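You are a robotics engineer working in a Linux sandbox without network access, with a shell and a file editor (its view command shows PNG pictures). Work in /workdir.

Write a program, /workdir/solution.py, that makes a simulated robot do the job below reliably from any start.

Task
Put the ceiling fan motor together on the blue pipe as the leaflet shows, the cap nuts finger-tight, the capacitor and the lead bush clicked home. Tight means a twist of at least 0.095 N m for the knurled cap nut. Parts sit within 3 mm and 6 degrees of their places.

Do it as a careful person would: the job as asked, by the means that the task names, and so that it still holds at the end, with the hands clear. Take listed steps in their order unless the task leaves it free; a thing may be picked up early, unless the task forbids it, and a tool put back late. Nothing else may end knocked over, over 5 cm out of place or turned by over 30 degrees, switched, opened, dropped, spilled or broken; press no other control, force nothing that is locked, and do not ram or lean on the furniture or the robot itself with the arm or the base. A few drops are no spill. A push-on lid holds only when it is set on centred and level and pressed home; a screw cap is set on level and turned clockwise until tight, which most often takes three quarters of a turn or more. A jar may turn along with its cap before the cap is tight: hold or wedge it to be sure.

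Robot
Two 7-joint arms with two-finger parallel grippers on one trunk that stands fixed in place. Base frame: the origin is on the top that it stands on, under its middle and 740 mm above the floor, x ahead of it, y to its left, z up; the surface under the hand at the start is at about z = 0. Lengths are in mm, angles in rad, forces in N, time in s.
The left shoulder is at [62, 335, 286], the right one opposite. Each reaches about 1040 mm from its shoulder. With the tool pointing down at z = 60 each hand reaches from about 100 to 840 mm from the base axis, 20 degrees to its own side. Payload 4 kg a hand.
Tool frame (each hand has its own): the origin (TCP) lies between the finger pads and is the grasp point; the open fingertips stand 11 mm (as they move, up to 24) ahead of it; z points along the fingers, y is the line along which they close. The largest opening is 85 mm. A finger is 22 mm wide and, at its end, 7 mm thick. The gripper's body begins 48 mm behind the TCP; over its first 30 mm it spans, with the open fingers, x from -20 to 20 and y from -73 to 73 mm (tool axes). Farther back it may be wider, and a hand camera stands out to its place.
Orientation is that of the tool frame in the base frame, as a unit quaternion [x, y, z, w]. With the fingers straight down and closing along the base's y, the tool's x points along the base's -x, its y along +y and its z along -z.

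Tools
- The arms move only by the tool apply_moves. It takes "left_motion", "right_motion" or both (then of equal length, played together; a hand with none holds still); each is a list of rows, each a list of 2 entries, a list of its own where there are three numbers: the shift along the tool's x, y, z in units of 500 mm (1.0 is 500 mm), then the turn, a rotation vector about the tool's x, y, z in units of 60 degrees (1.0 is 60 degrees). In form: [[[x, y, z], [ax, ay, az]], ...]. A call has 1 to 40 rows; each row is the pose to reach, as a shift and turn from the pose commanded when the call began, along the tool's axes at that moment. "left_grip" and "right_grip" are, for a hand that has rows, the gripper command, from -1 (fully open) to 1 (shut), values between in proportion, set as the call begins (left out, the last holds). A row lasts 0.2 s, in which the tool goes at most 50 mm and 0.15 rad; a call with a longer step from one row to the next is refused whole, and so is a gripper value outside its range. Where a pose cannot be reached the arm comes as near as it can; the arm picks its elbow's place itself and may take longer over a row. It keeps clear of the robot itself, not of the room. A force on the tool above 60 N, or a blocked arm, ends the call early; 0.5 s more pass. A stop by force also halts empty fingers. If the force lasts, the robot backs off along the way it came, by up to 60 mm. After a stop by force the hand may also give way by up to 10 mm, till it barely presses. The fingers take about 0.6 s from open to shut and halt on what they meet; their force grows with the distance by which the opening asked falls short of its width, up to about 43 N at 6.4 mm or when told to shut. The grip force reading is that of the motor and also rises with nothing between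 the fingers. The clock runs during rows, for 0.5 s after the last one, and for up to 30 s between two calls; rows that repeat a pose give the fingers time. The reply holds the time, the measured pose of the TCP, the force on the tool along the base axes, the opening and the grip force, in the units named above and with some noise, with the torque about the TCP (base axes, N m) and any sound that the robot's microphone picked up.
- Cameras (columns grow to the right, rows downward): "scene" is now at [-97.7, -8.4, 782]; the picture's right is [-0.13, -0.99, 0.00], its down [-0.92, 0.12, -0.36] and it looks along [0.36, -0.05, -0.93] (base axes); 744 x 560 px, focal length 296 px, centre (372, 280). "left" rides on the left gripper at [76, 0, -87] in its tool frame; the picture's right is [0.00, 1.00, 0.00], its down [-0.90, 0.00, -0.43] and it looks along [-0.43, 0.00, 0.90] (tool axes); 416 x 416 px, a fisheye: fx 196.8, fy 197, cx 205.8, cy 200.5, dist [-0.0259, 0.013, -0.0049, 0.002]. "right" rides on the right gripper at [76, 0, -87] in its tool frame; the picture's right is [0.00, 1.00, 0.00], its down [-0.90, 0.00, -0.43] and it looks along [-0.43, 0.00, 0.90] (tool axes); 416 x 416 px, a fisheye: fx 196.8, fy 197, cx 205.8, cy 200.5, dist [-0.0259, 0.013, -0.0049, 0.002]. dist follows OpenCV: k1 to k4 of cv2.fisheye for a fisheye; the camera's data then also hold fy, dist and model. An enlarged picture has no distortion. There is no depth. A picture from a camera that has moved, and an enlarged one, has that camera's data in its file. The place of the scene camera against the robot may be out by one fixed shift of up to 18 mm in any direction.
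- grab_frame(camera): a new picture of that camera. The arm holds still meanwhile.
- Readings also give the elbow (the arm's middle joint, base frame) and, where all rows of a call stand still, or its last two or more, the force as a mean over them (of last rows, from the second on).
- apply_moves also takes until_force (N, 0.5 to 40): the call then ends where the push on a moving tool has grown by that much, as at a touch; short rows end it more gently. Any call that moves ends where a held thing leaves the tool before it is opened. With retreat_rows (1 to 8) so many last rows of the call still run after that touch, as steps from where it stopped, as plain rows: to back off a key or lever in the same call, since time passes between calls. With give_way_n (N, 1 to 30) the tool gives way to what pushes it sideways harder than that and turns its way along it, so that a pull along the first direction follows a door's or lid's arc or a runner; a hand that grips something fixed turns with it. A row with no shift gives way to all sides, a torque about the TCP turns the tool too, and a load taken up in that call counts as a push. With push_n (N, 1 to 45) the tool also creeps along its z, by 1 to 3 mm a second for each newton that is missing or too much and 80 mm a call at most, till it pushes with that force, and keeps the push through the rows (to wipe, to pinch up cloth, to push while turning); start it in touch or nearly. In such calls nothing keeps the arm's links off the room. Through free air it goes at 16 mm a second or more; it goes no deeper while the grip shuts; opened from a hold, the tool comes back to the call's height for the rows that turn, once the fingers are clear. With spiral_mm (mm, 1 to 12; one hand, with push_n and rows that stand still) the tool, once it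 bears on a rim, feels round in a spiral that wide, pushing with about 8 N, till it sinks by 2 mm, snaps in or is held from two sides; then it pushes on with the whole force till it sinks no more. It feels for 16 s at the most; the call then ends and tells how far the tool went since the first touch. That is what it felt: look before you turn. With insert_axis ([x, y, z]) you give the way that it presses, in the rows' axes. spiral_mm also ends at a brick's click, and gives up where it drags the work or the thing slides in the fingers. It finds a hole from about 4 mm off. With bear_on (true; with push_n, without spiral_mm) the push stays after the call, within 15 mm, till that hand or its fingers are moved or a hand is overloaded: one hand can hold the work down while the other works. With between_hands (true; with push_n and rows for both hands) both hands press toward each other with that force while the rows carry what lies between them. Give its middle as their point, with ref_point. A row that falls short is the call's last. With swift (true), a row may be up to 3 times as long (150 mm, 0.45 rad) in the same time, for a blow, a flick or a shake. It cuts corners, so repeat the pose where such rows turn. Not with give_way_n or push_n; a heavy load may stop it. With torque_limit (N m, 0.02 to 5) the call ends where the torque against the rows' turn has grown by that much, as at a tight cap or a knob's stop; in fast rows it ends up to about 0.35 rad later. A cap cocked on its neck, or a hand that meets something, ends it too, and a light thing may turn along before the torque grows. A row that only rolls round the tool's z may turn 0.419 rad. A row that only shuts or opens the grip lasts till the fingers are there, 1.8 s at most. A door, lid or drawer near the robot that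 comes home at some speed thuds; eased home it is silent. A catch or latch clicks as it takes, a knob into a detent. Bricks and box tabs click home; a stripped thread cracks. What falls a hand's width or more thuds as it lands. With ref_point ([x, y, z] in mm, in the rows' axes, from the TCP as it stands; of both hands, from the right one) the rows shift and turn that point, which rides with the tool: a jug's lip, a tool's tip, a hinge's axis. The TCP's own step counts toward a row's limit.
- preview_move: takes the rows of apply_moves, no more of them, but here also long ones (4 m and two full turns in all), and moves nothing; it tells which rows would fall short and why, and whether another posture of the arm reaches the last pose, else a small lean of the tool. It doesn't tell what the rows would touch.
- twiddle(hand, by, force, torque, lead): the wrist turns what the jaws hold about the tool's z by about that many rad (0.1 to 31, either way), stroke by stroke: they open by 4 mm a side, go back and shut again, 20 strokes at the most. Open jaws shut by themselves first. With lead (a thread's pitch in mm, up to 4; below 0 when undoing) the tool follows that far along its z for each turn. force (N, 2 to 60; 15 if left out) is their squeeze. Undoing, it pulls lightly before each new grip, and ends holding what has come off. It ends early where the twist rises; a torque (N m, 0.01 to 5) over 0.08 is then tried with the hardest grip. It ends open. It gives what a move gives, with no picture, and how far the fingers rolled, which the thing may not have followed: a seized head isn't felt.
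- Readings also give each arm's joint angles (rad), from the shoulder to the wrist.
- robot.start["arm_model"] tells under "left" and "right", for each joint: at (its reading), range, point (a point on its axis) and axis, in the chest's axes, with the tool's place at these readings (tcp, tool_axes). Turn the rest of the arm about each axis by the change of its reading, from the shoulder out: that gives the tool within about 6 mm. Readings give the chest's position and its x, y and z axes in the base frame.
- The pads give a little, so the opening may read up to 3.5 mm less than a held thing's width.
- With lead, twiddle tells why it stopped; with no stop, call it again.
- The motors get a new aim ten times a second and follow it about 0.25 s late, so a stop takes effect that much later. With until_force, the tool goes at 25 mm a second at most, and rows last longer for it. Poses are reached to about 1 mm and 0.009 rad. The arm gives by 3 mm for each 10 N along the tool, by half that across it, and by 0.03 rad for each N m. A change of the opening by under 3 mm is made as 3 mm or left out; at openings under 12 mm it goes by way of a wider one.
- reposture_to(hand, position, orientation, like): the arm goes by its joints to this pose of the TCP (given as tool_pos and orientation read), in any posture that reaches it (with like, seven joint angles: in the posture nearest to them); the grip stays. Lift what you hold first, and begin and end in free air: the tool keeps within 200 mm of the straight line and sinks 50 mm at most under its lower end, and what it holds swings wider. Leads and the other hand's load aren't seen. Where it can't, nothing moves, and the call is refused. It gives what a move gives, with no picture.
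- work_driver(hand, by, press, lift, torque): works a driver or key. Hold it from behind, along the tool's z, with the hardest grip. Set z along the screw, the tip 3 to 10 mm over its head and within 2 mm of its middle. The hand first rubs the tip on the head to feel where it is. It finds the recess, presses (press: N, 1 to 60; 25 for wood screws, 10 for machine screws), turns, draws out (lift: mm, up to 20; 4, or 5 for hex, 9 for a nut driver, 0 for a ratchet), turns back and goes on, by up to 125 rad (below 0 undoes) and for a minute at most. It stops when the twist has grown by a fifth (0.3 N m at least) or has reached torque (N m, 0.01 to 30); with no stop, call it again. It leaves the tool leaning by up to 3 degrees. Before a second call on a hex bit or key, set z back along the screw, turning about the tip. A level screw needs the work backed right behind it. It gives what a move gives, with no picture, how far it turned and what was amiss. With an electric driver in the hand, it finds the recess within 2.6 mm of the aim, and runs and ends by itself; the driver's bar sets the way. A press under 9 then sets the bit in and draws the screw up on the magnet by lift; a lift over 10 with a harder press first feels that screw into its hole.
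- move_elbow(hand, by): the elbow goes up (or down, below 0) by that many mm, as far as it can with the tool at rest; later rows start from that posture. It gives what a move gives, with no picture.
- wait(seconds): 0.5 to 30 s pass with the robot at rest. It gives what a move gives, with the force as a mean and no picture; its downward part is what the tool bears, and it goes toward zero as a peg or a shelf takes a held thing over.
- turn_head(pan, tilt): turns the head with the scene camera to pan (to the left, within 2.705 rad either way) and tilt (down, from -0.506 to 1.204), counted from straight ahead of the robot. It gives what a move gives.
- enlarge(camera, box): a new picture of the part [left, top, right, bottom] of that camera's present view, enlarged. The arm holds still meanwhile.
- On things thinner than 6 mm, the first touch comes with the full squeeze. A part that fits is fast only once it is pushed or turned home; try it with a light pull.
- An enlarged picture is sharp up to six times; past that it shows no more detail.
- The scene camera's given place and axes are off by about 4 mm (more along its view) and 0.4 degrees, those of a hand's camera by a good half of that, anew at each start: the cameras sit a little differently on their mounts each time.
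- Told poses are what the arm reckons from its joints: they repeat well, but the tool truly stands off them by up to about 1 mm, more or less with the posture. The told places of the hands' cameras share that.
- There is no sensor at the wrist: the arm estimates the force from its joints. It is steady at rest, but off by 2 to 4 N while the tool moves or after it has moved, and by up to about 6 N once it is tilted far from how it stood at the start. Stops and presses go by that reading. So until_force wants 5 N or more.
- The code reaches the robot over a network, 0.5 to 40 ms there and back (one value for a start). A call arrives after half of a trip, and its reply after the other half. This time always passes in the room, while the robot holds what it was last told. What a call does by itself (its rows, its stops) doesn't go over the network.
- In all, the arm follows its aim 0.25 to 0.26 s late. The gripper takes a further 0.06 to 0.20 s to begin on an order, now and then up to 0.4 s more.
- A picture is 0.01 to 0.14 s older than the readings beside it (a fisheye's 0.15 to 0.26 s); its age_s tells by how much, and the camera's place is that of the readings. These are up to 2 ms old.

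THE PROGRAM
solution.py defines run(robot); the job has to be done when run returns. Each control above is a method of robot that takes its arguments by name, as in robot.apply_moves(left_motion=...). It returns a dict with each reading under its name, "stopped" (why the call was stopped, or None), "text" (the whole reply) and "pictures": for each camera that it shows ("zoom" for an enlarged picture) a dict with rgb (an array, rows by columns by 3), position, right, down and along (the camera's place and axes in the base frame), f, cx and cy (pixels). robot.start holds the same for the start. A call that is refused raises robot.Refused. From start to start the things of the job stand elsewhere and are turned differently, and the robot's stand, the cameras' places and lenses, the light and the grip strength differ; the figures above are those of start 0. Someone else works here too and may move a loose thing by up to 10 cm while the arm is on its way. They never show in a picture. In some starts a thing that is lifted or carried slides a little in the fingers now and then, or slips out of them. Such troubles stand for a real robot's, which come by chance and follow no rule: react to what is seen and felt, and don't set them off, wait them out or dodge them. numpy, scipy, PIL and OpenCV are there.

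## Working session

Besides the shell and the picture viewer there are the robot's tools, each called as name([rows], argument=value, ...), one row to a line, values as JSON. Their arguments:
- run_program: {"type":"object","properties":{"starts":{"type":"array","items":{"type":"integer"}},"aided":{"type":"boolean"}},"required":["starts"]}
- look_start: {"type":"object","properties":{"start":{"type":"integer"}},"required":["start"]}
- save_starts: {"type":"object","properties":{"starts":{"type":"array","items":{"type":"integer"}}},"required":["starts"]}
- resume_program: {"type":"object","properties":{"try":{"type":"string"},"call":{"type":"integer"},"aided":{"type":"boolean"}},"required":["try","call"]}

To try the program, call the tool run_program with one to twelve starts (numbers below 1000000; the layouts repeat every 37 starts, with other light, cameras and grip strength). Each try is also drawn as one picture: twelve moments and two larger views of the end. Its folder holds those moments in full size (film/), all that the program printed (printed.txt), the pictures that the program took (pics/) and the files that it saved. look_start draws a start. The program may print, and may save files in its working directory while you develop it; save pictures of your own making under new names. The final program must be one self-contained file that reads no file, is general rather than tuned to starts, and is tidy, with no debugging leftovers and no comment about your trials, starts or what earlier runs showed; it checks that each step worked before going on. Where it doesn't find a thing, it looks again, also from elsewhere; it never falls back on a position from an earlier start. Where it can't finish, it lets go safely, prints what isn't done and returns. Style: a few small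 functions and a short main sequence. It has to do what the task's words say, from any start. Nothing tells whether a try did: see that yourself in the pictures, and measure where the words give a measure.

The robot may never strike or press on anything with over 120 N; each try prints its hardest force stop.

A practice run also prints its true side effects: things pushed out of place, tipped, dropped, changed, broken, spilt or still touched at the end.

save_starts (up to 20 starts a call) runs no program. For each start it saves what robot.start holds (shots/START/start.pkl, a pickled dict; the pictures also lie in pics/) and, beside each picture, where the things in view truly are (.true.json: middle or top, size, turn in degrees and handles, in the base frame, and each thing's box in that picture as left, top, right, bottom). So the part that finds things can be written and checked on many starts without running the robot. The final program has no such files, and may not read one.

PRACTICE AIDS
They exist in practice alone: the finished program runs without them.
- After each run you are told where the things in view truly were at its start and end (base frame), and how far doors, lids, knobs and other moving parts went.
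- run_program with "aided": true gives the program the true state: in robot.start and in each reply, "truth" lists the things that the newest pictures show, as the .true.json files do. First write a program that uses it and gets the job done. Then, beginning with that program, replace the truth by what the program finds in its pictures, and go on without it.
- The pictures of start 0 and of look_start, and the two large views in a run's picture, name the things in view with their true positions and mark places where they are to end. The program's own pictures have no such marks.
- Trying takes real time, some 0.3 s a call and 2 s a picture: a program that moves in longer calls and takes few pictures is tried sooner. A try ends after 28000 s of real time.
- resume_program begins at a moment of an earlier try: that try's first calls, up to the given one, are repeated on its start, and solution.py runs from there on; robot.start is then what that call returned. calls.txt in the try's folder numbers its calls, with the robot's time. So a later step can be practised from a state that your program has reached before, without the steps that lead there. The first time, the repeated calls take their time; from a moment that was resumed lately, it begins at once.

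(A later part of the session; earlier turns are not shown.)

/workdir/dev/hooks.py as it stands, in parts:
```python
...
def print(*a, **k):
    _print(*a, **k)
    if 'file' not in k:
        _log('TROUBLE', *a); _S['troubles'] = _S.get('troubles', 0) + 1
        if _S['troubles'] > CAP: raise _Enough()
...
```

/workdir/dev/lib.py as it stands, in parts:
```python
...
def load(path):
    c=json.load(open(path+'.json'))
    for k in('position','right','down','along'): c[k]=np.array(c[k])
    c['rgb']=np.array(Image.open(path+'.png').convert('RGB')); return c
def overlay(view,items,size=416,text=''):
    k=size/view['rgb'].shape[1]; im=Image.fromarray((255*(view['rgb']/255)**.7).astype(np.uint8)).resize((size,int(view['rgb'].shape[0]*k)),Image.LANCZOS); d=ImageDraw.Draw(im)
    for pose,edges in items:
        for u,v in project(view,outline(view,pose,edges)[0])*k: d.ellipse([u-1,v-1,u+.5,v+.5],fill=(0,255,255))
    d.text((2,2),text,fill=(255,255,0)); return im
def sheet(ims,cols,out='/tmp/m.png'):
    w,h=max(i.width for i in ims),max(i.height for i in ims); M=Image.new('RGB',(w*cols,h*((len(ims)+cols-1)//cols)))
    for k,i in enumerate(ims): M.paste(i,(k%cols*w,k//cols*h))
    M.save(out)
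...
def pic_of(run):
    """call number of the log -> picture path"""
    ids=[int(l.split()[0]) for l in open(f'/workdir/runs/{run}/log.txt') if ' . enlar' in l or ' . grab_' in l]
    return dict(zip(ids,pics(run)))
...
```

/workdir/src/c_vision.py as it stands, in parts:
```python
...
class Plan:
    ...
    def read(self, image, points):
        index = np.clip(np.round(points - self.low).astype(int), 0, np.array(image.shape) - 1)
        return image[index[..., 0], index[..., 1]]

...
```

run_program(starts=[0,12,1,4], aided=true)

```text
start 0: the program ran to its end; ended at 584 s after 253 calls; force stops 0; side effects: none; picture: runs/018_start0/film.png
truly, at the start (base frame, mm): black-sealed bearing middle [115.0, -56.0, 5.0], turned -91.0 degrees; rewound fan stator middle [302.0, -177.0, 62.0], turned -136.0 degrees; brass spacer middle [323.0, -408.0, 5.0], turned 39.0 degrees; blue-sealed bearing middle [323.0, -303.0, 6.0], turned 82.0 degrees; brown top cover middle [396.0, 238.0, 12.0], turned -87.0 degrees; red fibre washer middle [189.0, 195.0, 17.0], turned -111.0 degrees; red fibre washer middle [175.0, 157.0, 17.0], turned -111.0 degrees; red fibre washer middle [161.0, 120.0, 17.0], turned -111.0 degrees; red fibre washer middle [146.0, 83.0, 17.0], turned -111.0 degrees; capacitor clip middle [221.0, -53.0, 8.0], turned 3.0 degrees; knurled cap nut middle [148.0, 417.0, 8.0], turned -70.0 degrees; knurled cap nut middle [207.0, 24.0, 8.0], turned 130.0 degrees; knurled cap nut middle [210.0, -107.0, 8.0], turned 166.0 degrees; white running capacitor middle [439.0, -162.0, 14.0], turned 95.0 degrees; black lead bush middle [445.0, -212.0, 7.0], turned -7.0 degrees; motor leaflet middle [581.0, -81.0, 133.0], turned -89.0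 degrees
truly, at the end (base frame, mm): black-sealed bearing middle [336.0, -5.0, 49.0], turned -60.0 degrees; rewound fan stator middle [336.0, -4.0, 104.0], turned -119.0 degrees; brass spacer middle [323.0, -408.0, 5.0], turned 39.0 degrees; blue-sealed bearing middle [323.0, -303.0, 6.0], turned 82.0 degrees; brown top cover middle [396.0, 238.0, 12.0], turned -87.0 degrees; red fibre washer middle [189.0, 195.0, 17.0], turned -111.0 degrees; red fibre washer middle [175.0, 157.0, 17.0], turned -111.0 degrees; red fibre washer middle [161.0, 120.0, 17.0], turned -111.0 degrees; red fibre washer middle [146.0, 83.0, 17.0], turned -111.0 degrees; capacitor clip middle [221.0, -53.0, 8.0], turned 3.0 degrees; knurled cap nut middle [148.0, 417.0, 8.0], turned -70.0 degrees; knurled cap nut middle [207.0, 24.0, 8.0], turned 130.0 degrees; knurled cap nut middle [210.0, -107.0, 8.0], turned 166.0 degrees; white running capacitor middle [439.0, -162.0, 14.0], turned 95.0 degrees; black lead bush middle [445.0, -212.0, 7.0], turned -7.0 degrees
no spacer was found where it can be taken
searching: reposture_to was refused: it found no way there; nothing moved
no spacer was found where it can be taken
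searching: reposture_to was refused: it found no way there; nothing moved
no spacer was found where it can be taken
searching: reposture_to was refused: it found no way there; nothing moved
Stopped, since no spacer was found where it can be taken. Not fitted: spacer, blue bearing, cover, washer, washer, washer, washer, nut, nut, nut, nut, clip, capacitor, bush

start 12: the program ran to its end; ended at 1090 s after 626 calls; force stops 0; side effects: none; picture: runs/018_start12/film.png
truly, at the start (base frame, mm): black-sealed bearing middle [377.0, -234.0, 5.0], turned -17.0 degrees; rewound fan stator middle [202.0, 124.0, 59.0], turned 70.0 degrees; brass spacer middle [428.0, -268.0, 5.0], turned -116.0 degrees; blue-sealed bearing middle [501.0, -158.0, 6.0], turned 176.0 degrees; brown top cover middle [463.0, 288.0, 12.0], turned -92.0 degrees; red fibre washer middle [194.0, 364.0, 17.0], turned -72.0 degrees; red fibre washer middle [206.0, 326.0, 17.0], turned -72.0 degrees; red fibre washer middle [219.0, 288.0, 17.0], turned -72.0 degrees; red fibre washer middle [231.0, 249.0, 17.0], turned -72.0 degrees; capacitor clip middle [321.0, -94.0, 8.0], turned -86.0 degrees; knurled cap nut middle [345.0, 377.0, 8.0], turned -168.0 degrees; knurled cap nut middle [298.0, 430.0, 8.0], turned -134.0 degrees; white running capacitor middle [644.0, -190.0, 14.0], turned 1.0 degrees; black lead bush middle [221.0, -27.0, 7.0], turned 89.0 degrees; studded rotor housing middle [385.0, 95.0, 68.0], turned -90.0 degrees; stator rest middle [425.0, -105.0, 13.0], turned -90.0 degrees
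truly, at the end (base frame, mm): black-sealed bearing middle [386.0, 96.0, 49.0], turned -2.0 degrees; rewound fan stator middle [386.0, 96.0, 104.0], turned 71.0 degrees; brass spacer middle [386.0, 96.0, 86.0], turned -126.0 degrees; blue-sealed bearing middle [386.0, 96.0, 96.0], turned -139.0 degrees; brown top cover middle [386.0, 96.0, 95.0], turned -90.0 degrees; red fibre washer middle [439.0, 150.0, 89.0], turned -134.0 degrees; red fibre washer middle [333.0, 43.0, 89.0], turned 49.0 degrees; red fibre washer middle [439.0, 43.0, 89.0], turned 136.0 degrees; red fibre washer middle [332.0, 149.0, 89.0], turned 135.0 degrees; capacitor clip middle [386.0, 77.0, 119.0], turned -89.0 degrees; knurled cap nut middle [332.0, 149.0, 103.0], turned -61.0 degrees; knurled cap nut middle [332.0, 42.0, 103.0], turned -27.0 degrees; knurled cap nut middle [439.0, 149.0, 103.0], turned 77.0 degrees; knurled cap nut middle [439.0, 43.0, 103.0], turned 165.0 degrees; white running capacitor middle [386.0, 63.0, 139.0], turned -58.0 degrees; black lead bush middle [386.0, 96.0, 160.0], turned 68.0 degrees
searching: reposture_to was refused: it found no way there; nothing moved
no black bearing was found where it can be taken
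spacer: the fingers did not get it
capacitor: reposture_to was refused: it found no way there; nothing moved
capacitor: reposture_to was refused: it found no way there; nothing moved
capacitor: reposture_to was refused: it found no way there; nothing moved
capacitor: reposture_to was refused: it found no way there; nothing moved

start 1: the program ran to its end; ended at 1149 s after 638 calls; force stops 0; side effects: none; picture: runs/018_start1/film.png
truly, at the start (base frame, mm): black-sealed bearing middle [523.0, -357.0, 5.0], turned -133.0 degrees; rewound fan stator middle [364.0, -159.0, 59.0], turned -2.0 degrees; brass spacer middle [196.0, -40.0, 5.0], turned 164.0 degrees; blue-sealed bearing middle [274.0, 98.0, 6.0], turned 101.0 degrees; brown top cover middle [443.0, 362.0, 12.0], turned -99.0 degrees; red fibre washer middle [300.0, 386.0, 17.0], turned -89.0 degrees; red fibre washer middle [301.0, 346.0, 17.0], turned -89.0 degrees; red fibre washer middle [302.0, 306.0, 17.0], turned -89.0 degrees; red fibre washer middle [302.0, 266.0, 17.0], turned -89.0 degrees; capacitor clip middle [153.0, -120.0, 8.0], turned 15.0 degrees; knurled cap nut middle [242.0, 432.0, 8.0], turned -150.0 degrees; knurled cap nut middle [199.0, 133.0, 8.0], turned -29.0 degrees; knurled cap nut middle [350.0, -4.0, 8.0], turned -102.0 degrees; knurled cap nut middle [224.0, 34.0, 8.0], turned 3.0 degrees; white running capacitor middle [526.0, -98.0, 14.0], turned -22.0 degrees; black lead bush middle [502.0, -31.0, 7.0], turned -88.0 degrees
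truly, at the end (base frame, mm): black-sealed bearing middle [385.0, 94.0, 49.0], turned -134.0 degrees; rewound fan stator middle [385.0, 94.0, 104.0], turned 25.0 degrees; brass spacer middle [384.0, 94.0, 86.0], turned 150.0 degrees; blue-sealed bearing middle [384.0, 94.0, 96.0], turned 74.0 degrees; brown top cover middle [384.0, 94.0, 95.0], turned 179.0 degrees; red fibre washer middle [439.0, 147.0, 89.0], turned -135.0 degrees; red fibre washer middle [331.0, 41.0, 89.0], turned -133.0 degrees; red fibre washer middle [332.0, 148.0, 89.0], turned 136.0 degrees; red fibre washer middle [438.0, 40.0, 89.0], turned -44.0 degrees; capacitor clip middle [385.0, 75.0, 119.0], turned -90.0 degrees; knurled cap nut middle [331.0, 41.0, 103.0], turned 121.0 degrees; knurled cap nut middle [332.0, 148.0, 103.0], turned 163.0 degrees; knurled cap nut middle [439.0, 147.0, 103.0], turned 74.0 degrees; knurled cap nut middle [438.0, 40.0, 103.0], turned 75.0 degrees; white running capacitor middle [479.0, -173.0, 24.0], turned -50.0 degrees; black lead bush middle [502.0, -31.0, 7.0], turned -88.0 degrees
black bearing: the fingers did not get it
no black bearing was found where it can be taken
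black bearing: it is not there as expected
black bearing: it is not there as expected
no nut was found where it can be taken
no nut was found where it can be taken
capacitor: it is not there as expected
capacitor: reposture_to was refused: it found no way there; nothing moved
capacitor: it is not there as expected
capacitor: it is not there as expected
capacitor: it is not there as expected

start 4: the program ran to its end; ended at 731 s after 348 calls; force stops 0; side effects: none; picture: runs/018_start4/film.png
truly, at the start (base frame, mm): black-sealed bearing middle [234.0, -118.0, 5.0], turned -98.0 degrees; rewound fan stator middle [194.0, 88.0, 59.0], turned -112.0 degrees; brass spacer middle [422.0, -230.0, 5.0], turned -35.0 degrees; blue-sealed bearing middle [552.0, -274.0, 6.0], turned 98.0 degrees; brown top cover middle [444.0, 270.0, 12.0], turned 101.0 degrees; capacitor clip middle [224.0, -229.0, 8.0], turned -159.0 degrees; knurled cap nut middle [244.0, 392.0, 8.0], turned 0.0 degrees; knurled cap nut middle [148.0, -39.0, 8.0], turned 77.0 degrees; knurled cap nut middle [191.0, 224.0, 8.0], turned 84.0 degrees; white running capacitor middle [523.0, 3.0, 14.0], turned 123.0 degrees; black lead bush middle [520.0, 73.0, 7.0], turned 173.0 degrees; studded rotor housing middle [385.0, 45.0, 68.0], turned -90.0 degrees; stator rest middle [425.0, -155.0, 13.0], turned -90.0 degrees; washer rest middle [252.0, 282.0, 8.0], turned -101.0 degrees
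truly, at the end (base frame, mm): black-sealed bearing middle [385.0, 45.0, 49.0], turned -94.0 degrees; rewound fan stator middle [385.0, 45.0, 104.0], turned -79.0 degrees; brass spacer middle [385.0, 45.0, 86.0], turned -25.0 degrees; blue-sealed bearing middle [385.0, 45.0, 96.0], turned 135.0 degrees; brown top cover middle [445.0, 269.0, 12.0], turned 100.0 degrees; capacitor clip middle [224.0, -229.0, 8.0], turned -159.0 degrees; knurled cap nut middle [244.0, 392.0, 8.0], turned 0.0 degrees; knurled cap nut middle [148.0, -39.0, 8.0], turned 77.0 degrees; knurled cap nut middle [191.0, 224.0, 8.0], turned 84.0 degrees; white running capacitor middle [523.0, 3.0, 14.0], turned 123.0 degrees; black lead bush middle [520.0, 73.0, 7.0], turned 173.0 degrees
blue bearing: it slipped out
cover: it slipped out
no cover was found where it can be taken
no cover was found where it can be taken
stator: it is not there as expected
stator: it is not there as expected
stator: it is not there as expected
stator: it is not there as expected
stator: it is not there as expected
no stator was found where it can be taken
no cover was found where it can be taken
```

```bash
cd /workdir; grep -v '    \. ' runs/018_start0/log.txt | cut -c1-420 | awk '$1>60' | sed -e 's/washer [-0-9,]* [0-9]*; //g' | head -60
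```

```text
  62    153 update nut 147,416 91; blue bearing 321,-303 59; spacer 321,-408 70; bush 279,-214 84; leaning stator 312,-179 61; rest 373,-204 54; lying capacitor 439,-163 99; bush 444,-212 99; nut 210,-108 99; nut 323,-400 71; clip 199,-54 67; cover 396,237 97; rail 167,139 99; black bearing 114,-56 89; nut 206,24 87; washer 145,83 99
  62    153 handle black bearing
  67    171 update rail 161,120 57; clip 200,-54 95; capacitor 115,-65 63; nut 208,-108 97; nut 205,24 94; nut 147,416 91; blue bearing 321,-303 59; spacer 321,-408 70; bush 279,-214 84; leaning stator 312,-179 61; rest 373,-204 54; lying capacitor 439,-163 99; bush 444,-212 99; nut 323,-400 71; cover 396,237 97; black bearing 114,-56 89; washer 174,157 99
  67    171 sight left black bearing [114.0 -56.0 0.0 | tilt 0.0 yaw 0.0] tool [114.0 -56.0 27.3 | tilt 0.0 yaw -75.0]
  72    176   fit pick q 1.00 x 1.26 0.13 0.007 0.000 0.000 -0.000 [115.3 -55.9 0.0 | tilt 0.0 yaw -0.0] TRUTH aled bearing [115.0, -56.0, 5.0] foot 0.0 tilt 0 yaw -91.0
  77    185 put left black bearing [  0.9  -0.5   0.  334. ]
  80    188   fit measure q 1.00 x -0.55 0.56 -0.12 0.000 -0.005 -0.000 [310.3 16.7 123.1 | tilt 0.4 yaw 30.0] TRUTH aled bearing [311.0, 17.0, 128.0] foot 123.0 tilt 0 yaw -61.0
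  81    188   fit aimed_seat q 0.61 x -0.52 0.46 -0.08 0.000 0.000 0.003 [334.5 -4.4 37.9 | tilt 0.0 yaw -89.9] TRUTH otor housing [335.0, -5.0, 68.0] foot 38.0 tilt 0 yaw -90.0
  87    200 confirm left black bearing
  88    200   fit is_seated q 1.00 x 0.74 0.45 0.40 0.000 0.000 -0.000 [334.9 -3.6 44.3 | tilt 0.0 yaw 29.9] TRUTH aled bearing [335.0, -4.0, 49.0] foot 44.0 tilt 0 yaw -60.0
  88    200 handle stator
  91    204 update leaning stator 311,-179 73; clip 202,-53 97; lying capacitor 440,-162 99; blue bearing 322,-302 79; bush 443,-211 99; nut 209,-107 99; rail 161,120 57; capacitor 115,-65 63; nut 205,24 94; nut 147,416 91; spacer 321,-408 70; bush 279,-214 84; rest 373,-204 54; nut 323,-400 71; cover 396,237 97; washer 174,157 99
  94    209   fit study q 0.60 x 1.32 -1.37 -1.29 -0.014 -0.021 0.000 [329.4 -186.6 11.8 | tilt 24.3 yaw 1.3] TRUTH d fan stator [302.0, -177.0, 62.0] foot -19.0 tilt 19 yaw -136.0
  94    209 sight left stator [329.4 -186.6 11.8 | tilt 24.3 yaw 1.3] tool [290.8 -174.8 101.3 | tilt 24.3 yaw -47.5]
  99    215   fit pick q 0.55 x -0.09 0.52 0.17 0.003 -0.005 0.000 [329.3 -186.1 11.8 | tilt 24.6 yaw 1.3] TRUTH d fan stator [302.0, -177.0, 62.0] foot -19.0 tilt 19 yaw -136.0
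 104    223 put left stator [  1.   -0.3   0.  334. ]
 107    226   fit measure q 0.46 x 0.89 0.17 0.17 0.004 -0.016 -0.000 [271.1 32.1 122.6 | tilt 1.4 yaw 14.9] TRUTH d fan stator [266.0, 35.0, 180.0] foot 114.0 tilt 7 yaw -119.0
 107    226   fit measure q 0.82 x -4.87 0.51 1.84 -0.004 -0.113 0.000 [259.0 38.1 121.5 | tilt 7.0 yaw 15.0] TRUTH d fan stator [266.0, 35.0, 180.0] foot 114.0 tilt 7 yaw -119.0
 107    226   fit measure q 0.38 x -0.83 0.19 -0.13 0.004 0.005 0.000 [271.0 32.1 119.9 | tilt 0.2 yaw 14.9] TRUTH d fan stator [266.0, 35.0, 180.0] foot 114.0 tilt 7 yaw -119.0
 107    226   fit measure q 0.18 x -1.39 0.02 -0.25 0.001 0.017 -0.000 [271.4 31.9 117.0 | tilt 0.5 yaw 14.9] TRUTH d fan stator [266.0, 35.0, 180.0] foot 114.0 tilt 7 yaw -119.0
 107    226   fit measure q 0.07 x -0.02 -0.03 0.01 0.001 -0.004 0.000 [271.0 32.1 113.7 | tilt 0.7 yaw 14.9] TRUTH d fan stator [266.0, 35.0, 180.0] foot 114.0 tilt 7 yaw -119.0
 107    226   fit measure q 0.07 x 0.36 -0.03 0.04 0.000 0.003 -0.000 [271.8 31.6 110.7 | tilt 0.3 yaw 14.9] TRUTH d fan stator [266.0, 35.0, 180.0] foot 114.0 tilt 7 yaw -119.0
 107    226   fit measure q 0.07 x -0.74 -0.02 -0.13 0.001 0.007 -0.000 [271.2 32.0 107.9 | tilt 0.2 yaw 14.9] TRUTH d fan stator [266.0, 35.0, 180.0] foot 114.0 tilt 7 yaw -119.0
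 107    226   fit measure q 0.03 x -0.13 -0.02 -0.01 0.001 -0.004 0.000 [270.9 32.1 104.8 | tilt 0.7 yaw 14.9] TRUTH d fan stator [266.0, 35.0, 180.0] foot 114.0 tilt 7 yaw -119.0
 107    226   fit measure q 0.03 x -0.14 0.00 -0.01 -0.000 -0.004 -0.000 [270.8 32.1 101.8 | tilt 0.7 yaw 14.9] TRUTH d fan stator [266.0, 35.0, 180.0] foot 114.0 tilt 7 yaw -119.0
 107    226   fit measure q 0.02 x -0.01 0.00 -0.00 -0.000 -0.000 -0.000 [271.2 31.8 98.7 | tilt 0.5 yaw 14.9] TRUTH d fan stator [266.0, 35.0, 180.0] foot 114.0 tilt 7 yaw -119.0
 108    226   fit aimed_seat q 1.00 x -1.04 0.76 0.00 0.000 0.000 -0.000 [334.8 -3.9 44.0 | tilt 0.0 yaw -90.1] TRUTH aled bearing [335.0, -4.0, 49.0] foot 44.0 tilt 0 yaw -60.0
 114    238 confirm left stator
 115    238   fit is_seated q 0.86 x 0.03 -0.43 -0.41 0.000 0.000 0.000 [334.9 -4.3 44.6 | tilt 0.0 yaw 14.9] TRUTH d fan stator [336.0, -4.0, 104.0] foot 45.0 tilt 0 yaw -119.0
 115    238 handle spacer
 120    253 update nut 386,-224 83; nut 326,-405 76; clip 202,-53 97; lying capacitor 440,-162 99; blue bearing 322,-302 79; bush 443,-211 99; nut 209,-107 99; rail 161,120 57; capacitor 115,-65 63; nut 205,24 94; nut 147,416 91; bush 279,-214 84; rest 373,-204 54; cover 396,237 97; washer 174,157 99
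 120    253 look_into [ 329.3 -146.1    5. ]
 122    259 update rest 369,-199 100; clip 202,-53 86; lying capacitor 441,-160 98; bush 444,-211 99; nut 210,-107 99; nut 206,25 99; nut 386,-224 83; nut 326,-405 76; blue bearing 322,-302 79; rail 161,120 57; capacitor 115,-65 63; nut 147,416 91; cover 396,237 97; washer 174,157 99
 122    259 look_into [ 369.3 -166.1    5. ]
 124    262 update rest 370,-200 100; clip 201,-54 59; lying capacitor 439,-161 98; bush 444,-211 99; nut 209,-108 99; nut 206,25 99; nut 386,-224 83; nut 326,-405 76; blue bearing 322,-302 79; rail 161,120 57; capacitor 115,-65 63; nut 147,416 91; cover 396,237 97; washer 174,157 99
 124    262 look_into [ 349.3 -176.1    5. ]
 126    264 update rest 370,-201 100; clip 201,-54 69; lying capacitor 439,-161 97; bush 444,-211 99; nut 209,-108 97; nut 206,25 99; nut 386,-224 83; nut 326,-405 76; blue bearing 322,-302 79; rail 161,120 57; capacitor 115,-65 63; nut 147,416 91; cover 396,237 97; washer 174,157 99
 126    264 look_into [ 397.1 -181.     5. ]
 128    268 update rest 376,-199 99; lying capacitor 436,-162 98; bush 445,-212 99; nut 213,-107 91; clip 201,-54 69; nut 206,25 99; nut 386,-224 83; nut 326,-405 76; blue bearing 322,-302 79; rail 161,120 57; capacitor 115,-65 63; nut 147,416 91; cover 396,237 97; washer 174,157 99
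 128    268 look_into [ 339.3 -196.1    5. ]
 130    272 update rest 370,-201 100; clip 202,-54 89; lying capacitor 440,-163 97; bush 444,-211 99; nut 210,-108 99; nut 206,25 99; nut 386,-224 83; nut 326,-405 76; blue bearing 322,-302 79; rail 161,120 57; capacitor 115,-65 63; nut 147,416 91; cover 396,237 97; washer 174,157 99
 130    272 look_into [ 369.3 -196.1    5. ]
 132    274 update rest 370,-201 100; lying capacitor 439,-163 99; bush 444,-211 99; nut 210,-107 99; clip 202,-54 89; nut 206,25 99; nut 386,-224 83; nut 326,-405 76; blue bearing 322,-302 79; rail 161,120 57; capacitor 115,-65 63; nut 147,416 91; cover 396,237 97; washer 174,157 99
 132    274 look_into [ 349.3 -216.1    5. ]
 134    276 update rest 370,-202 100; lying capacitor 440,-163 99; bush 444,-211 99; nut 210,-107 99; nut 322,-400 81; clip 202,-54 89; nut 206,25 99; nut 386,-224 83; blue bearing 322,-302 79; rail 161,120 57; capacitor 115,-65 63; nut 147,416 91; cover 396,237 97; washer 174,157 99
 134    276 look_into [ 387.1 -211.     5. ]
 136    278 update rest 371,-201 100; lying capacitor 439,-163 99; bush 445,-211 99; nut 211,-107 99; nut 324,-398 81; clip 202,-54 89; nut 206,25 99; nut 386,-224 83; blue bearing 322,-302 79; rail 161,120 57; capacitor 115,-65 63; nut 147,416 91; cover 396,237 97; washer 174,157 99
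 136    278 look_into [ 369.3 -226.1    5. ]
 138    279 update rest 370,-202 100; lying capacitor 439,-164 99; bush 443,-212 99; nut 209,-108 99; nut 324,-402 67; nut 314,-411 56; clip 202,-54 89; nut 206,25 99; nut 386,-224 83; blue bearing 322,-302 79; rail 161,120 57; capacitor 115,-65 63; nut 147,416 91; cover 396,237 97; washer 174,157 99
 138    279 look_into [ 657.1 -331.     5. ]
 141    287 update rest 370,-202 100; lying capacitor 439,-164 99; bush 443,-212 99; nut 209,-108 99; nut 324,-402 67; nut 314,-411 56; clip 202,-54 89; nut 206,25 99; nut 386,-224 83; blue bearing 322,-302 79; rail 161,120 57; capacitor 115,-65 63; nut 147,416 91; cover 396,237 97; washer 174,157 99
 141    287 look_into [167.1 569.    5. ]
 144    298 update nut 146,417 97; rest 370,-202 100; lying capacitor 439,-164 99; bush 443,-212 99; nut 209,-108 99; nut 324,-402 67; nut 314,-411 56; clip 202,-54 89; nut 206,25 99; nut 386,-224 83; blue bearing 322,-302 79; rail 161,120 57; capacitor 115,-65 63; cover 396,237 97; washer 174,157 99
 144    298 look_into [ 117.1 -571.     5. ]
 147    306 update nut 146,417 97; rest 370,-202 100; lying capacitor 439,-164 99; bush 443,-212 99; nut 209,-108 99; nut 324,-402 67; nut 314,-411 56; clip 202,-54 89; nut 206,25 99; nut 386,-224 83; blue bearing 322,-302 79; rail 161,120 57; capacitor 115,-65 63; cover 396,237 97; washer 174,157 99
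 147    306 TROUBLE no spacer was found where it can be taken
 147    306 survey
 157    315 update cover 396,237 97; rail 167,139 99; rest 366,-202 99; clip 201,-54 91; lying capacitor 443,-161 95; blue bearing 322,-303 96; spacer 319,-406 80; bush 443,-212 99; nut 209,-107 95; nut 206,24 89; nut 146,417 97; nut 386,-224 83
 157    315 handle spacer
 160    335 update nut 316,-409 80; nut 395,-219 61; cover 396,237 97; rail 167,139 99; rest 366,-202 99; clip 201,-54 91; lying capacitor 443,-161 95; blue bearing 322,-303 96; bush 443,-212 99; nut 209,-107 95; nut 206,24 89; nut 146,417 97
```

```bash
cd /workdir; ls runs/018_start0/pics | head -20; cat > /tmp/v.py <<'E'
exec(open('/workdir/dev/lib.py').read())
run=sys.argv[1]; P=pic_of(run); ims=[overlay(load(P[int(i)]),[],int(sys.argv[2]),i) for i in sys.argv[4:]]; sheet(ims,int(sys.argv[3]))
E
python3 /tmp/v.py 018_start0 480 4 62 67 120 134 138 160 91 94
```

```text
000_left.json
000_left.png
000_right.json
000_right.png
000_scene.json
000_scene.png
002_left.json
002_left.png
004_right.json
004_right.png
012_scene.json
012_scene.png
013_zoom.json
013_zoom.png
014_zoom.json
014_zoom.png
015_zoom.json
015_zoom.png
016_zoom.json
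016_zoom.png
```

View /tmp/m.png

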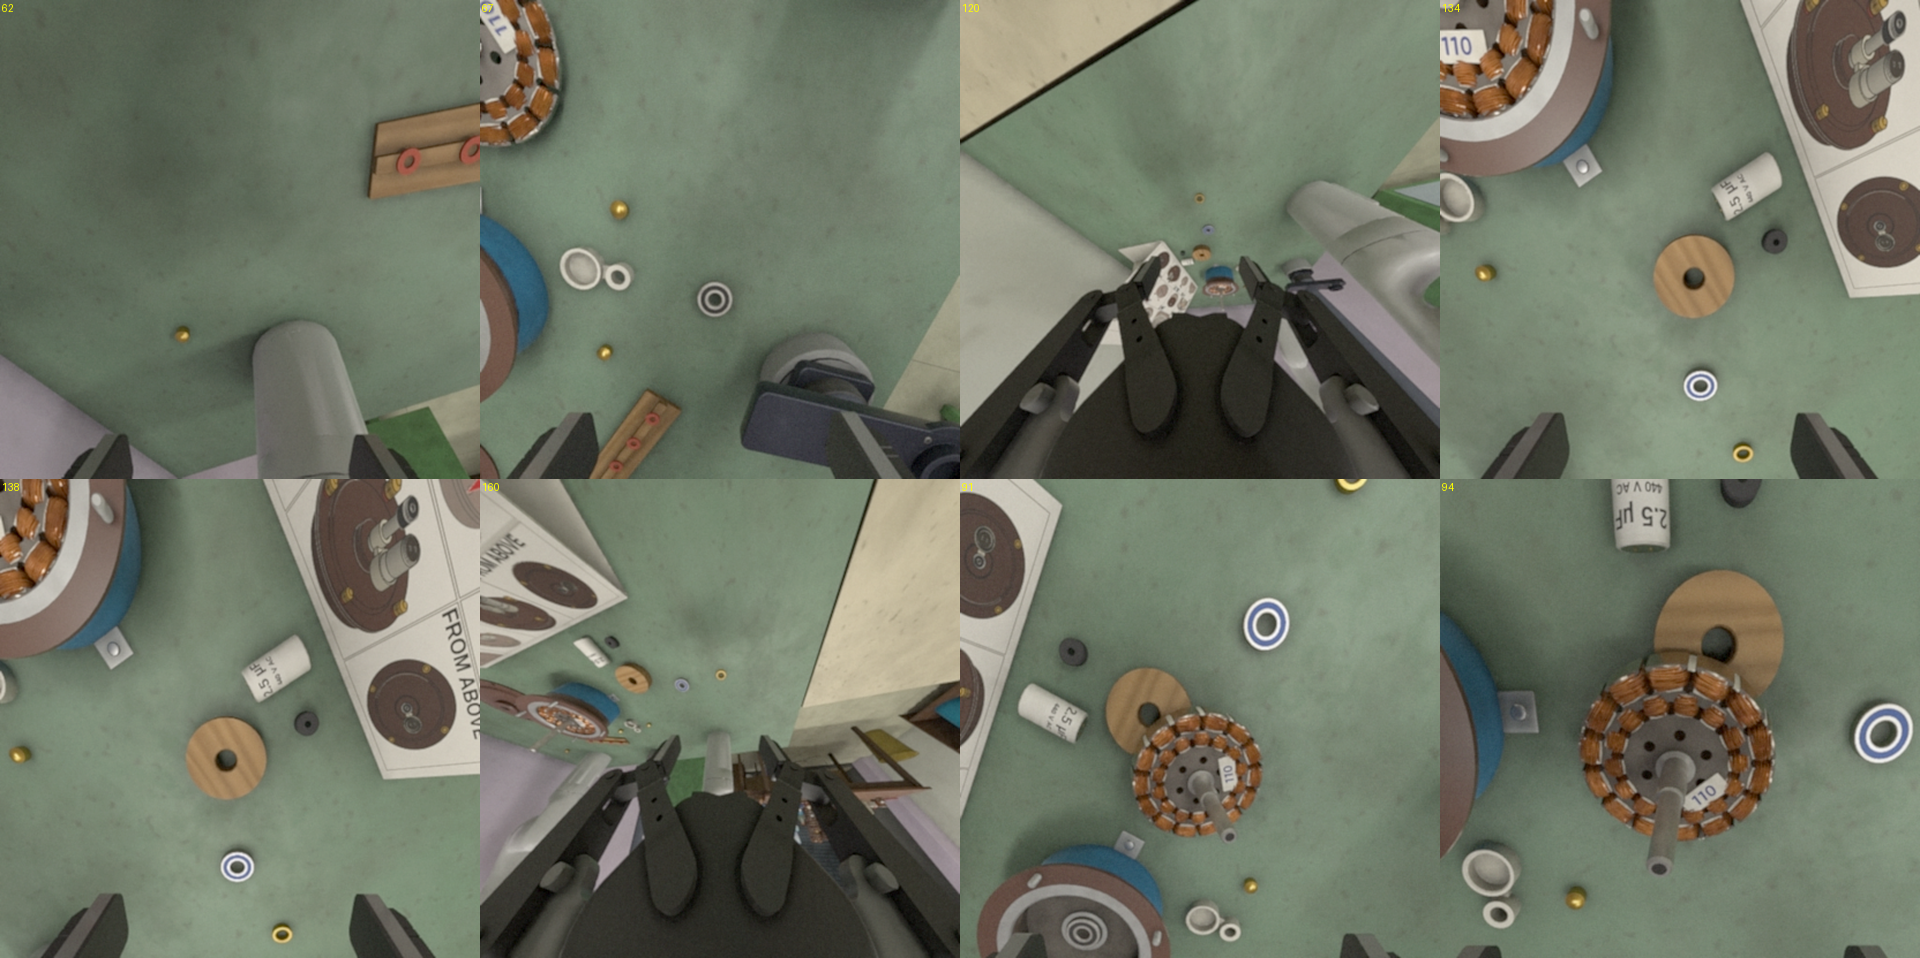

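```bash
cd /workdir; grep -E '^ *(11[6-9]|120|15[89]|160) ' runs/018_start0/log.txt | grep -v update | cut -c1-200; python3 - <<'E'
exec(open('/workdir/dev/lib.py').read())
P=pic_of('018_start0')
for i in 120,160,134: 
    v=load(P[i]); print(i,{k:(w if k!='rgb' else w.shape) for k,w in v.items()})
E
```

```text
 116    242     . repos l  [329.6 330.2 340.3] F [-0.2  0.6 -0.9] gap 24.4 gf 0.0  
 117    246     . repos l  [550.3 330.4 620.6] F [ 0.7 -1.   0.2] gap 24.4 gf 0.0  
 118    250     . repos r  [ 329.9 -330.5  339.9] F [ 2.  -0.4 -1. ] gap 85.2 gf 0.1  
 119    253     . repos r  [ 314.4 -433.   218.2] F [ 0.3  0.1 -0.6] gap 85.2 gf 0.0  
 120    253     . enlar {'camera': 'right'} 
 120    253 look_into [ 329.3 -146.1    5. ]
 158    334     . repos r  [ 329.5 -329.7  339.5] F [ 0.  -0.1 -0.6] gap 85.2 gf 0.0  
 159    335     . repos r  [ 343.1 -412.3  218.3] F [-1.3 -0.1 -0.4] gap 85.2 gf 0.0  
 160    335     . enlar {'camera': 'right'} 
 160    335 look_into [397.1  39.    5. ]
120 {'position': array([ 287.4, -530.3,  273.6]), 'right': array([-0.97,  0.26, -0.  ]), 'down': array([0.18, 0.68, 0.71]), 'along': array([ 0.19,  0.69, -0.7 ]), 'f': 97.0, 'cx': 207.8, 'cy': 207.8, 'age_s': 0.188, 'rgb': (416, 416, 3)}
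160 {'position': array([ 439.9, -438.3,  273.8]), 'right': array([-0.26, -0.97, -0.  ]), 'down': array([-0.68,  0.18,  0.71]), 'along': array([-0.69,  0.19, -0.7 ]), 'f': 97.0, 'cx': 207.8, 'cy': 207.8, 'age_s': 0.185, 'rgb': (416, 416, 3)}
134 {'position': array([ 384.8, -152.2,  301.3]), 'right': array([ 0.87, -0.5 ,  0.  ]), 'down': array([-0.45, -0.78,  0.43]), 'along': array([-0.21, -0.37, -0.9 ]), 'f': 278.6, 'cx': 208.0, 'cy': 317.5, 'age_s': 0.19, 'rgb': (416, 416, 3)}
```

```bash
cd /workdir; for s in 12 1 4; do echo "=== $s"; grep -v -E '    \. | update |fit measure' runs/018_start$s/log.txt | grep -B3 -E 'TROUBLE|REFUSED' | cut -c1-230 | head -70; done
```

```text
=== 12
  66    164 look_into [705.7 359.2   5. ]
  69    171 look_into [ 665.7 -170.8    5. ]
  72    179 look_into [  15.7 -370.8    5. ]
  72    179    REFUSED reposture_to it found no way there; nothing moved [ -23.5 -303.2  305. ] [1.8 0.6 0.  1.  0.3 1.2 2.3]
  72    179 TROUBLE searching: reposture_to was refused: it found no way there; nothing moved
--
 135    287 handle black bearing
 138    293 look_into [ 191.1 -181.6    5. ]
 140    297 look_into [425.   55.1   5. ]
 142    300 TROUBLE no black bearing was found where it can be taken
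--
 205    412 handle spacer
 208    416 sight right spacer [427.1 -269.1 0.0 | tilt 0.0 yaw 0.0] tool [427.1 -269.1 26.0 | tilt 0.0 yaw 0.0]
 213    420   fit pick q 0.98 x 0.25 2.58 0.004 0.000 0.000 -0.000 [427.3 -266.6 0.0 | tilt 0.0 yaw -0.0] TRUTH brass spacer [428.0, -268.0, 5.0] foot 0.0 tilt 0 yaw -116.0
 219    430 TROUBLE spacer: the fingers did not get it
--
 548    972 sight right capacitor [640.5 -160.0 13.5 | tilt 90.0 yaw -85.5] tool [643.0 -191.6 30.0 | tilt 25.3 yaw -85.5]
 553    977   fit pick q 0.60 x 4.16 -0.80 1.30 0.000 0.000 0.000 [639.8 -161.3 9.3 | tilt 90.0 yaw -85.5] TRUTH ng capacitor [644.0, -190.0, 14.0] foot 0.0 tilt 90 yaw 1.0
 558    985 set_down right
 559    997    REFUSED reposture_to it found no way there; nothing moved [496.4 -42.1 221.5] [ 0.   0.6 -0.   2.1  1.5 -1.  -0.5]
 559    997 TROUBLE capacitor: reposture_to was refused: it found no way there; nothing moved
 560    998 set_down right
 561   1000    REFUSED reposture_to it found no way there; nothing moved [286.1 265.8 221.5] [ 1.6  0.7 -0.   1.8 -1.5 -0.9  0.7]
 561   1000 TROUBLE capacitor: reposture_to was refused: it found no way there; nothing moved
 562   1002 set_down right
 562   1002    REFUSED reposture_to it found no way there; nothing moved [283.9 199.2 221.5] [ 1.7  0.8 -0.   1.5  1.2  1.3 -2.3]
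 562   1002 TROUBLE capacitor: reposture_to was refused: it found no way there; nothing moved
 563   1003 set_down right
 563   1003    REFUSED reposture_to it found no way there; nothing moved [263.8  11.1 221.5] [ 1.6  0.8 -0.   1.5  0.7  1.7 -2.6]
 563   1003 TROUBLE capacitor: reposture_to was refused: it found no way there; nothing moved
=== 1
  51    113 handle black bearing
  54    135 sight right black bearing [522.0 -354.0 0.0 | tilt 0.0 yaw 0.0] tool [522.0 -354.0 27.3 | tilt 0.0 yaw 150.0]
  59    147   fit pick q 1.00 x 1.95 -3.43 0.011 0.000 0.000 -0.000 [524.0 -357.4 0.0 | tilt 0.0 yaw -0.0] TRUTH aled bearing [523.0, -357.0, 5.0] foot 0.0 tilt 0 yaw -133.0
  65    157 TROUBLE black bearing: the fingers did not get it
--
  85    213 look_into [708.7 353.5   5. ]
  87    218 look_into [ 28.7 383.5   5. ]
  89    222 look_into [  38.7 -386.5    5. ]
  91    231 TROUBLE no black bearing was found where it can be taken
--
 101    241 handle black bearing
 104    261 sight right black bearing [534.5 -405.0 0.0 | tilt 0.0 yaw 0.0] tool [534.5 -405.0 27.3 | tilt 0.0 yaw 150.0]
 109    275   fit pick q 0.18 x -1.71 2.60 -0.003 0.000 0.000 -0.000 [532.8 -402.4 -0.0 | tilt 0.0 yaw -0.0] TRUTH aled bearing [536.0, -408.0, 5.0] foot 0.0 tilt 0 yaw -131.0
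 110    277 TROUBLE black bearing: it is not there as expected
 113    288 sight right black bearing [532.8 -402.4 -0.0 | tilt 0.0 yaw -0.0] tool [530.0 -399.6 28.9 | tilt 9.7 yaw -45.0]
 118    295   fit pick q 0.12 x 1.23 -0.79 -0.001 0.000 0.000 -0.000 [534.0 -403.2 -0.0 | tilt 0.0 yaw -0.0] TRUTH aled bearing [536.0, -408.0, 5.0] foot 0.0 tilt 0 yaw -131.0
 119    297 TROUBLE black bearing: it is not there as expected
--
 346    643 confirm right washer
 347    643   fit is_seated q 0.68 x -1.42 -1.28 0.99 0.000 0.000 -0.000 [439.5 147.3 87.6 | tilt 0.0 yaw 45.1] TRUTH fibre washer [438.0, 147.0, 89.0] foot 87.0 tilt 0 yaw -135.0
 347    643 handle nut
 360    657 TROUBLE no nut was found where it can be taken
 360    657 survey
 370    666 handle nut
 383    699 TROUBLE no nut was found where it can be taken
--
 560   1018 handle capacitor
 566   1040 sight right capacitor [537.2 -70.1 13.5 | tilt 90.0 yaw -106.8] tool [528.0 -100.6 30.0 | tilt 25.3 yaw -106.8]
 571   1045   fit pick q 0.23 x 0.22 1.52 0.10 0.000 0.000 0.000 [538.6 -70.7 13.3 | tilt 90.0 yaw -106.8] TRUTH ng capacitor [526.0, -98.0, 14.0] foot 0.0 tilt 90 yaw -22.0
 572   1046 TROUBLE capacitor: it is not there as expected
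--
 593   1087 sight right capacitor [277.1 -59.7 13.5 | tilt 90.0 yaw 145.8] tool [250.8 -41.8 30.0 | tilt 25.3 yaw 145.8]
 598   1091   fit pick q 0.30 x 3.08 1.83 0.87 0.000 0.000 0.000 [275.3 -60.7 10.4 | tilt 90.0 yaw 145.8] TRUTH ng capacitor [253.0, -43.0, 14.0] foot -2.0 tilt 90 yaw 60.0
 603   1099 set_down right
 603   1099    REFUSED reposture_to it found no way there; nothing moved [237.6 178.5 222.3] [ 1.8  0.8 -0.   1.6  1.1  1.4 -2.4]
 603   1099 TROUBLE capacitor: reposture_to was refused: it found no way there; nothing moved
 604   1101 set_down right
 613   1121 sight right capacitor [478.8 -171.3 0.0 | tilt 0.0 yaw 120.1] tool [478.8 -171.3 49.7 | tilt 0.0 yaw 120.1]
 618   1125   fit pick q 0.02 x 0.69 -1.55 -0.05 0.000 0.000 0.000 [479.8 -170.0 -0.0 | tilt 0.0 yaw 120.1] TRUTH ng capacitor [479.0, -173.0, 24.0] foot 0.0 tilt 180 yaw -50.0
 619   1127 TROUBLE capacitor: it is not there as expected
 622   1131 sight right capacitor [479.8 -170.0 -0.0 | tilt 0.0 yaw 120.1] tool [479.8 -170.0 49.7 | tilt 0.0 yaw 75.1]
 627   1136   fit pick q 0.02 x 0.55 0.12 -0.03 0.000 0.000 0.000 [479.4 -169.5 -0.1 | tilt 0.0 yaw 120.1] TRUTH ng capacitor [479.0, -173.0, 24.0] foot 0.0 tilt 180 yaw -50.0
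 628   1138 TROUBLE capacitor: it is not there as expected
 631   1142 sight right capacitor [479.4 -169.5 -0.1 | tilt 0.0 yaw 120.1] tool [479.4 -169.5 49.6 | tilt 0.0 yaw 30.1]
 636   1148   fit pick q 0.02 x 0.73 -0.66 -0.06 0.000 0.000 0.000 [479.6 -168.6 -0.1 | tilt 0.0 yaw 120.1] TRUTH ng capacitor [479.0, -173.0, 24.0] foot 0.0 tilt 180 yaw -50.0
 637   1149 TROUBLE capacitor: it is not there as expected
=== 4
 128    256 handle blue bearing
 133    268 sight right blue bearing [552.6 -274.7 0.0 | tilt 0.0 yaw 0.0] tool [552.6 -274.7 25.0 | tilt 0.0 yaw 0.0]
 138    272   fit pick q 1.00 x -1.75 -0.04 0.003 0.000 0.000 -0.000 [550.8 -274.7 0.0 | tilt 0.0 yaw -0.0] TRUTH aled bearing [552.0, -274.0, 6.0] foot 0.0 tilt 0 yaw 98.0
 143    281 TROUBLE blue bearing: it slipped out
--
 183    346   fit study q 1.00 x 2.14 0.06 0.000 0.000 0.000 0.000 [444.2 269.2 0.0 | tilt 0.0 yaw 0.0] TRUTH wn top cover [444.0, 270.0, 12.0] foot 0.0 tilt 0 yaw 101.0
 183    346 sight left cover [444.2 269.2 0.0 | tilt 0.0 yaw 10.7] tool [444.2 269.2 34.8 | tilt 0.0 yaw 25.7]
 191    364   fit pick q 0.54 x -0.01 -0.02 0.031 0.000 0.000 -0.001 [444.2 269.2 0.0 | tilt 0.0 yaw 10.6] TRUTH wn top cover [444.0, 270.0, 12.0] foot 0.0 tilt 0 yaw 101.0
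 196    373 TROUBLE cover: it slipped out
--
 223    446 look_into [97.8 26.7  5. ]
 225    451 look_into [707.8 326.7   5. ]
 227    456 look_into [  27.8 -383.3    5. ]
 232    471 TROUBLE no cover was found where it can be taken
--
 257    543 look_into [97.8 26.7  5. ]
 259    548 look_into [707.8 326.7   5. ]
 261    553 look_into [  27.8 -383.3    5. ]
 266    568 TROUBLE no cover was found where it can be taken
--
 282    604   fit study q 0.20 x 0.18 0.07 0.34 0.001 0.023 0.000 [466.7 280.6 23.5 | tilt 8.5 yaw 0.3] TRUTH wn top cover [445.0, 269.0, 12.0] foot 0.0 tilt 0 yaw 100.0
 282    604 sight left stator [466.7 280.6 23.5 | tilt 8.5 yaw 0.3] tool [468.9 266.3 120.6 | tilt 8.5 yaw 30.0]
 287    611   fit pick q 0.24 x -0.37 -0.03 0.25 0.006 -0.018 0.000 [466.4 280.6 23.8 | tilt 8.7 yaw 0.2] TRUTH wn top cover [445.0, 269.0, 12.0] foot 0.0 tilt 0 yaw 100.0
 288    612 TROUBLE stator: it is not there as expected
 291    617 sight left stator [466.4 280.6 23.8 | tilt 8.7 yaw 0.2] tool [466.9 265.7 120.8 | tilt 8.7 yaw -14.7]
 296    623   fit pick q 0.22 x -0.13 0.08 0.06 -0.011 0.002 0.000 [466.2 280.7 23.8 | tilt 8.1 yaw 0.2] TRUTH wn top cover [445.0, 269.0, 12.0] foot 0.0 tilt 0 yaw 100.0
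 297    624 TROUBLE stator: it is not there as expected
 300    629 sight left stator [466.2 280.7 23.8 | tilt 8.1 yaw 0.2] tool [466.9 266.8 121.0 | tilt 8.1 yaw -59.6]
 305    635   fit pick q 0.11 x 0.05 -0.56 -0.27 0.015 0.001 0.000 [466.3 280.1 23.5 | tilt 9.0 yaw 0.2] TRUTH wn top cover [445.0, 269.0, 12.0] foot 0.0 tilt 0 yaw 100.0
 306    636 TROUBLE stator: it is not there as expected
 309    640 sight left stator [466.3 280.1 23.5 | tilt 9.0 yaw 0.2] tool [467.1 264.9 120.5 | tilt 9.0 yaw -105.1]
 314    646   fit pick q 0.12 x -0.02 -0.14 -0.05 -0.004 -0.004 0.000 [466.3 280.0 23.4 | tilt 8.7 yaw 0.2] TRUTH wn top cover [445.0, 269.0, 12.0] foot 0.0 tilt 0 yaw 100.0
 315    647 TROUBLE stator: it is not there as expected
 318    652 sight left stator [466.3 280.0 23.4 | tilt 8.7 yaw 0.2] tool [466.7 265.1 120.5 | tilt 8.7 yaw -150.1]
 323    657   fit pick q 0.22 x -0.29 0.81 0.29 -0.005 0.012 0.000 [466.0 280.8 23.8 | tilt 8.5 yaw 0.3] TRUTH wn top cover [445.0, 269.0, 12.0] foot 0.0 tilt 0 yaw 100.0
 324    658 TROUBLE stator: it is not there as expected
 324    658 TROUBLE no stator was found where it can be taken
--
 339    707 look_into [97.8 26.7  5. ]
 341    712 look_into [707.8 326.7   5. ]
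 343    717 look_into [  27.8 -383.3    5. ]
 348    731 TROUBLE no cover was found where it can be taken
```

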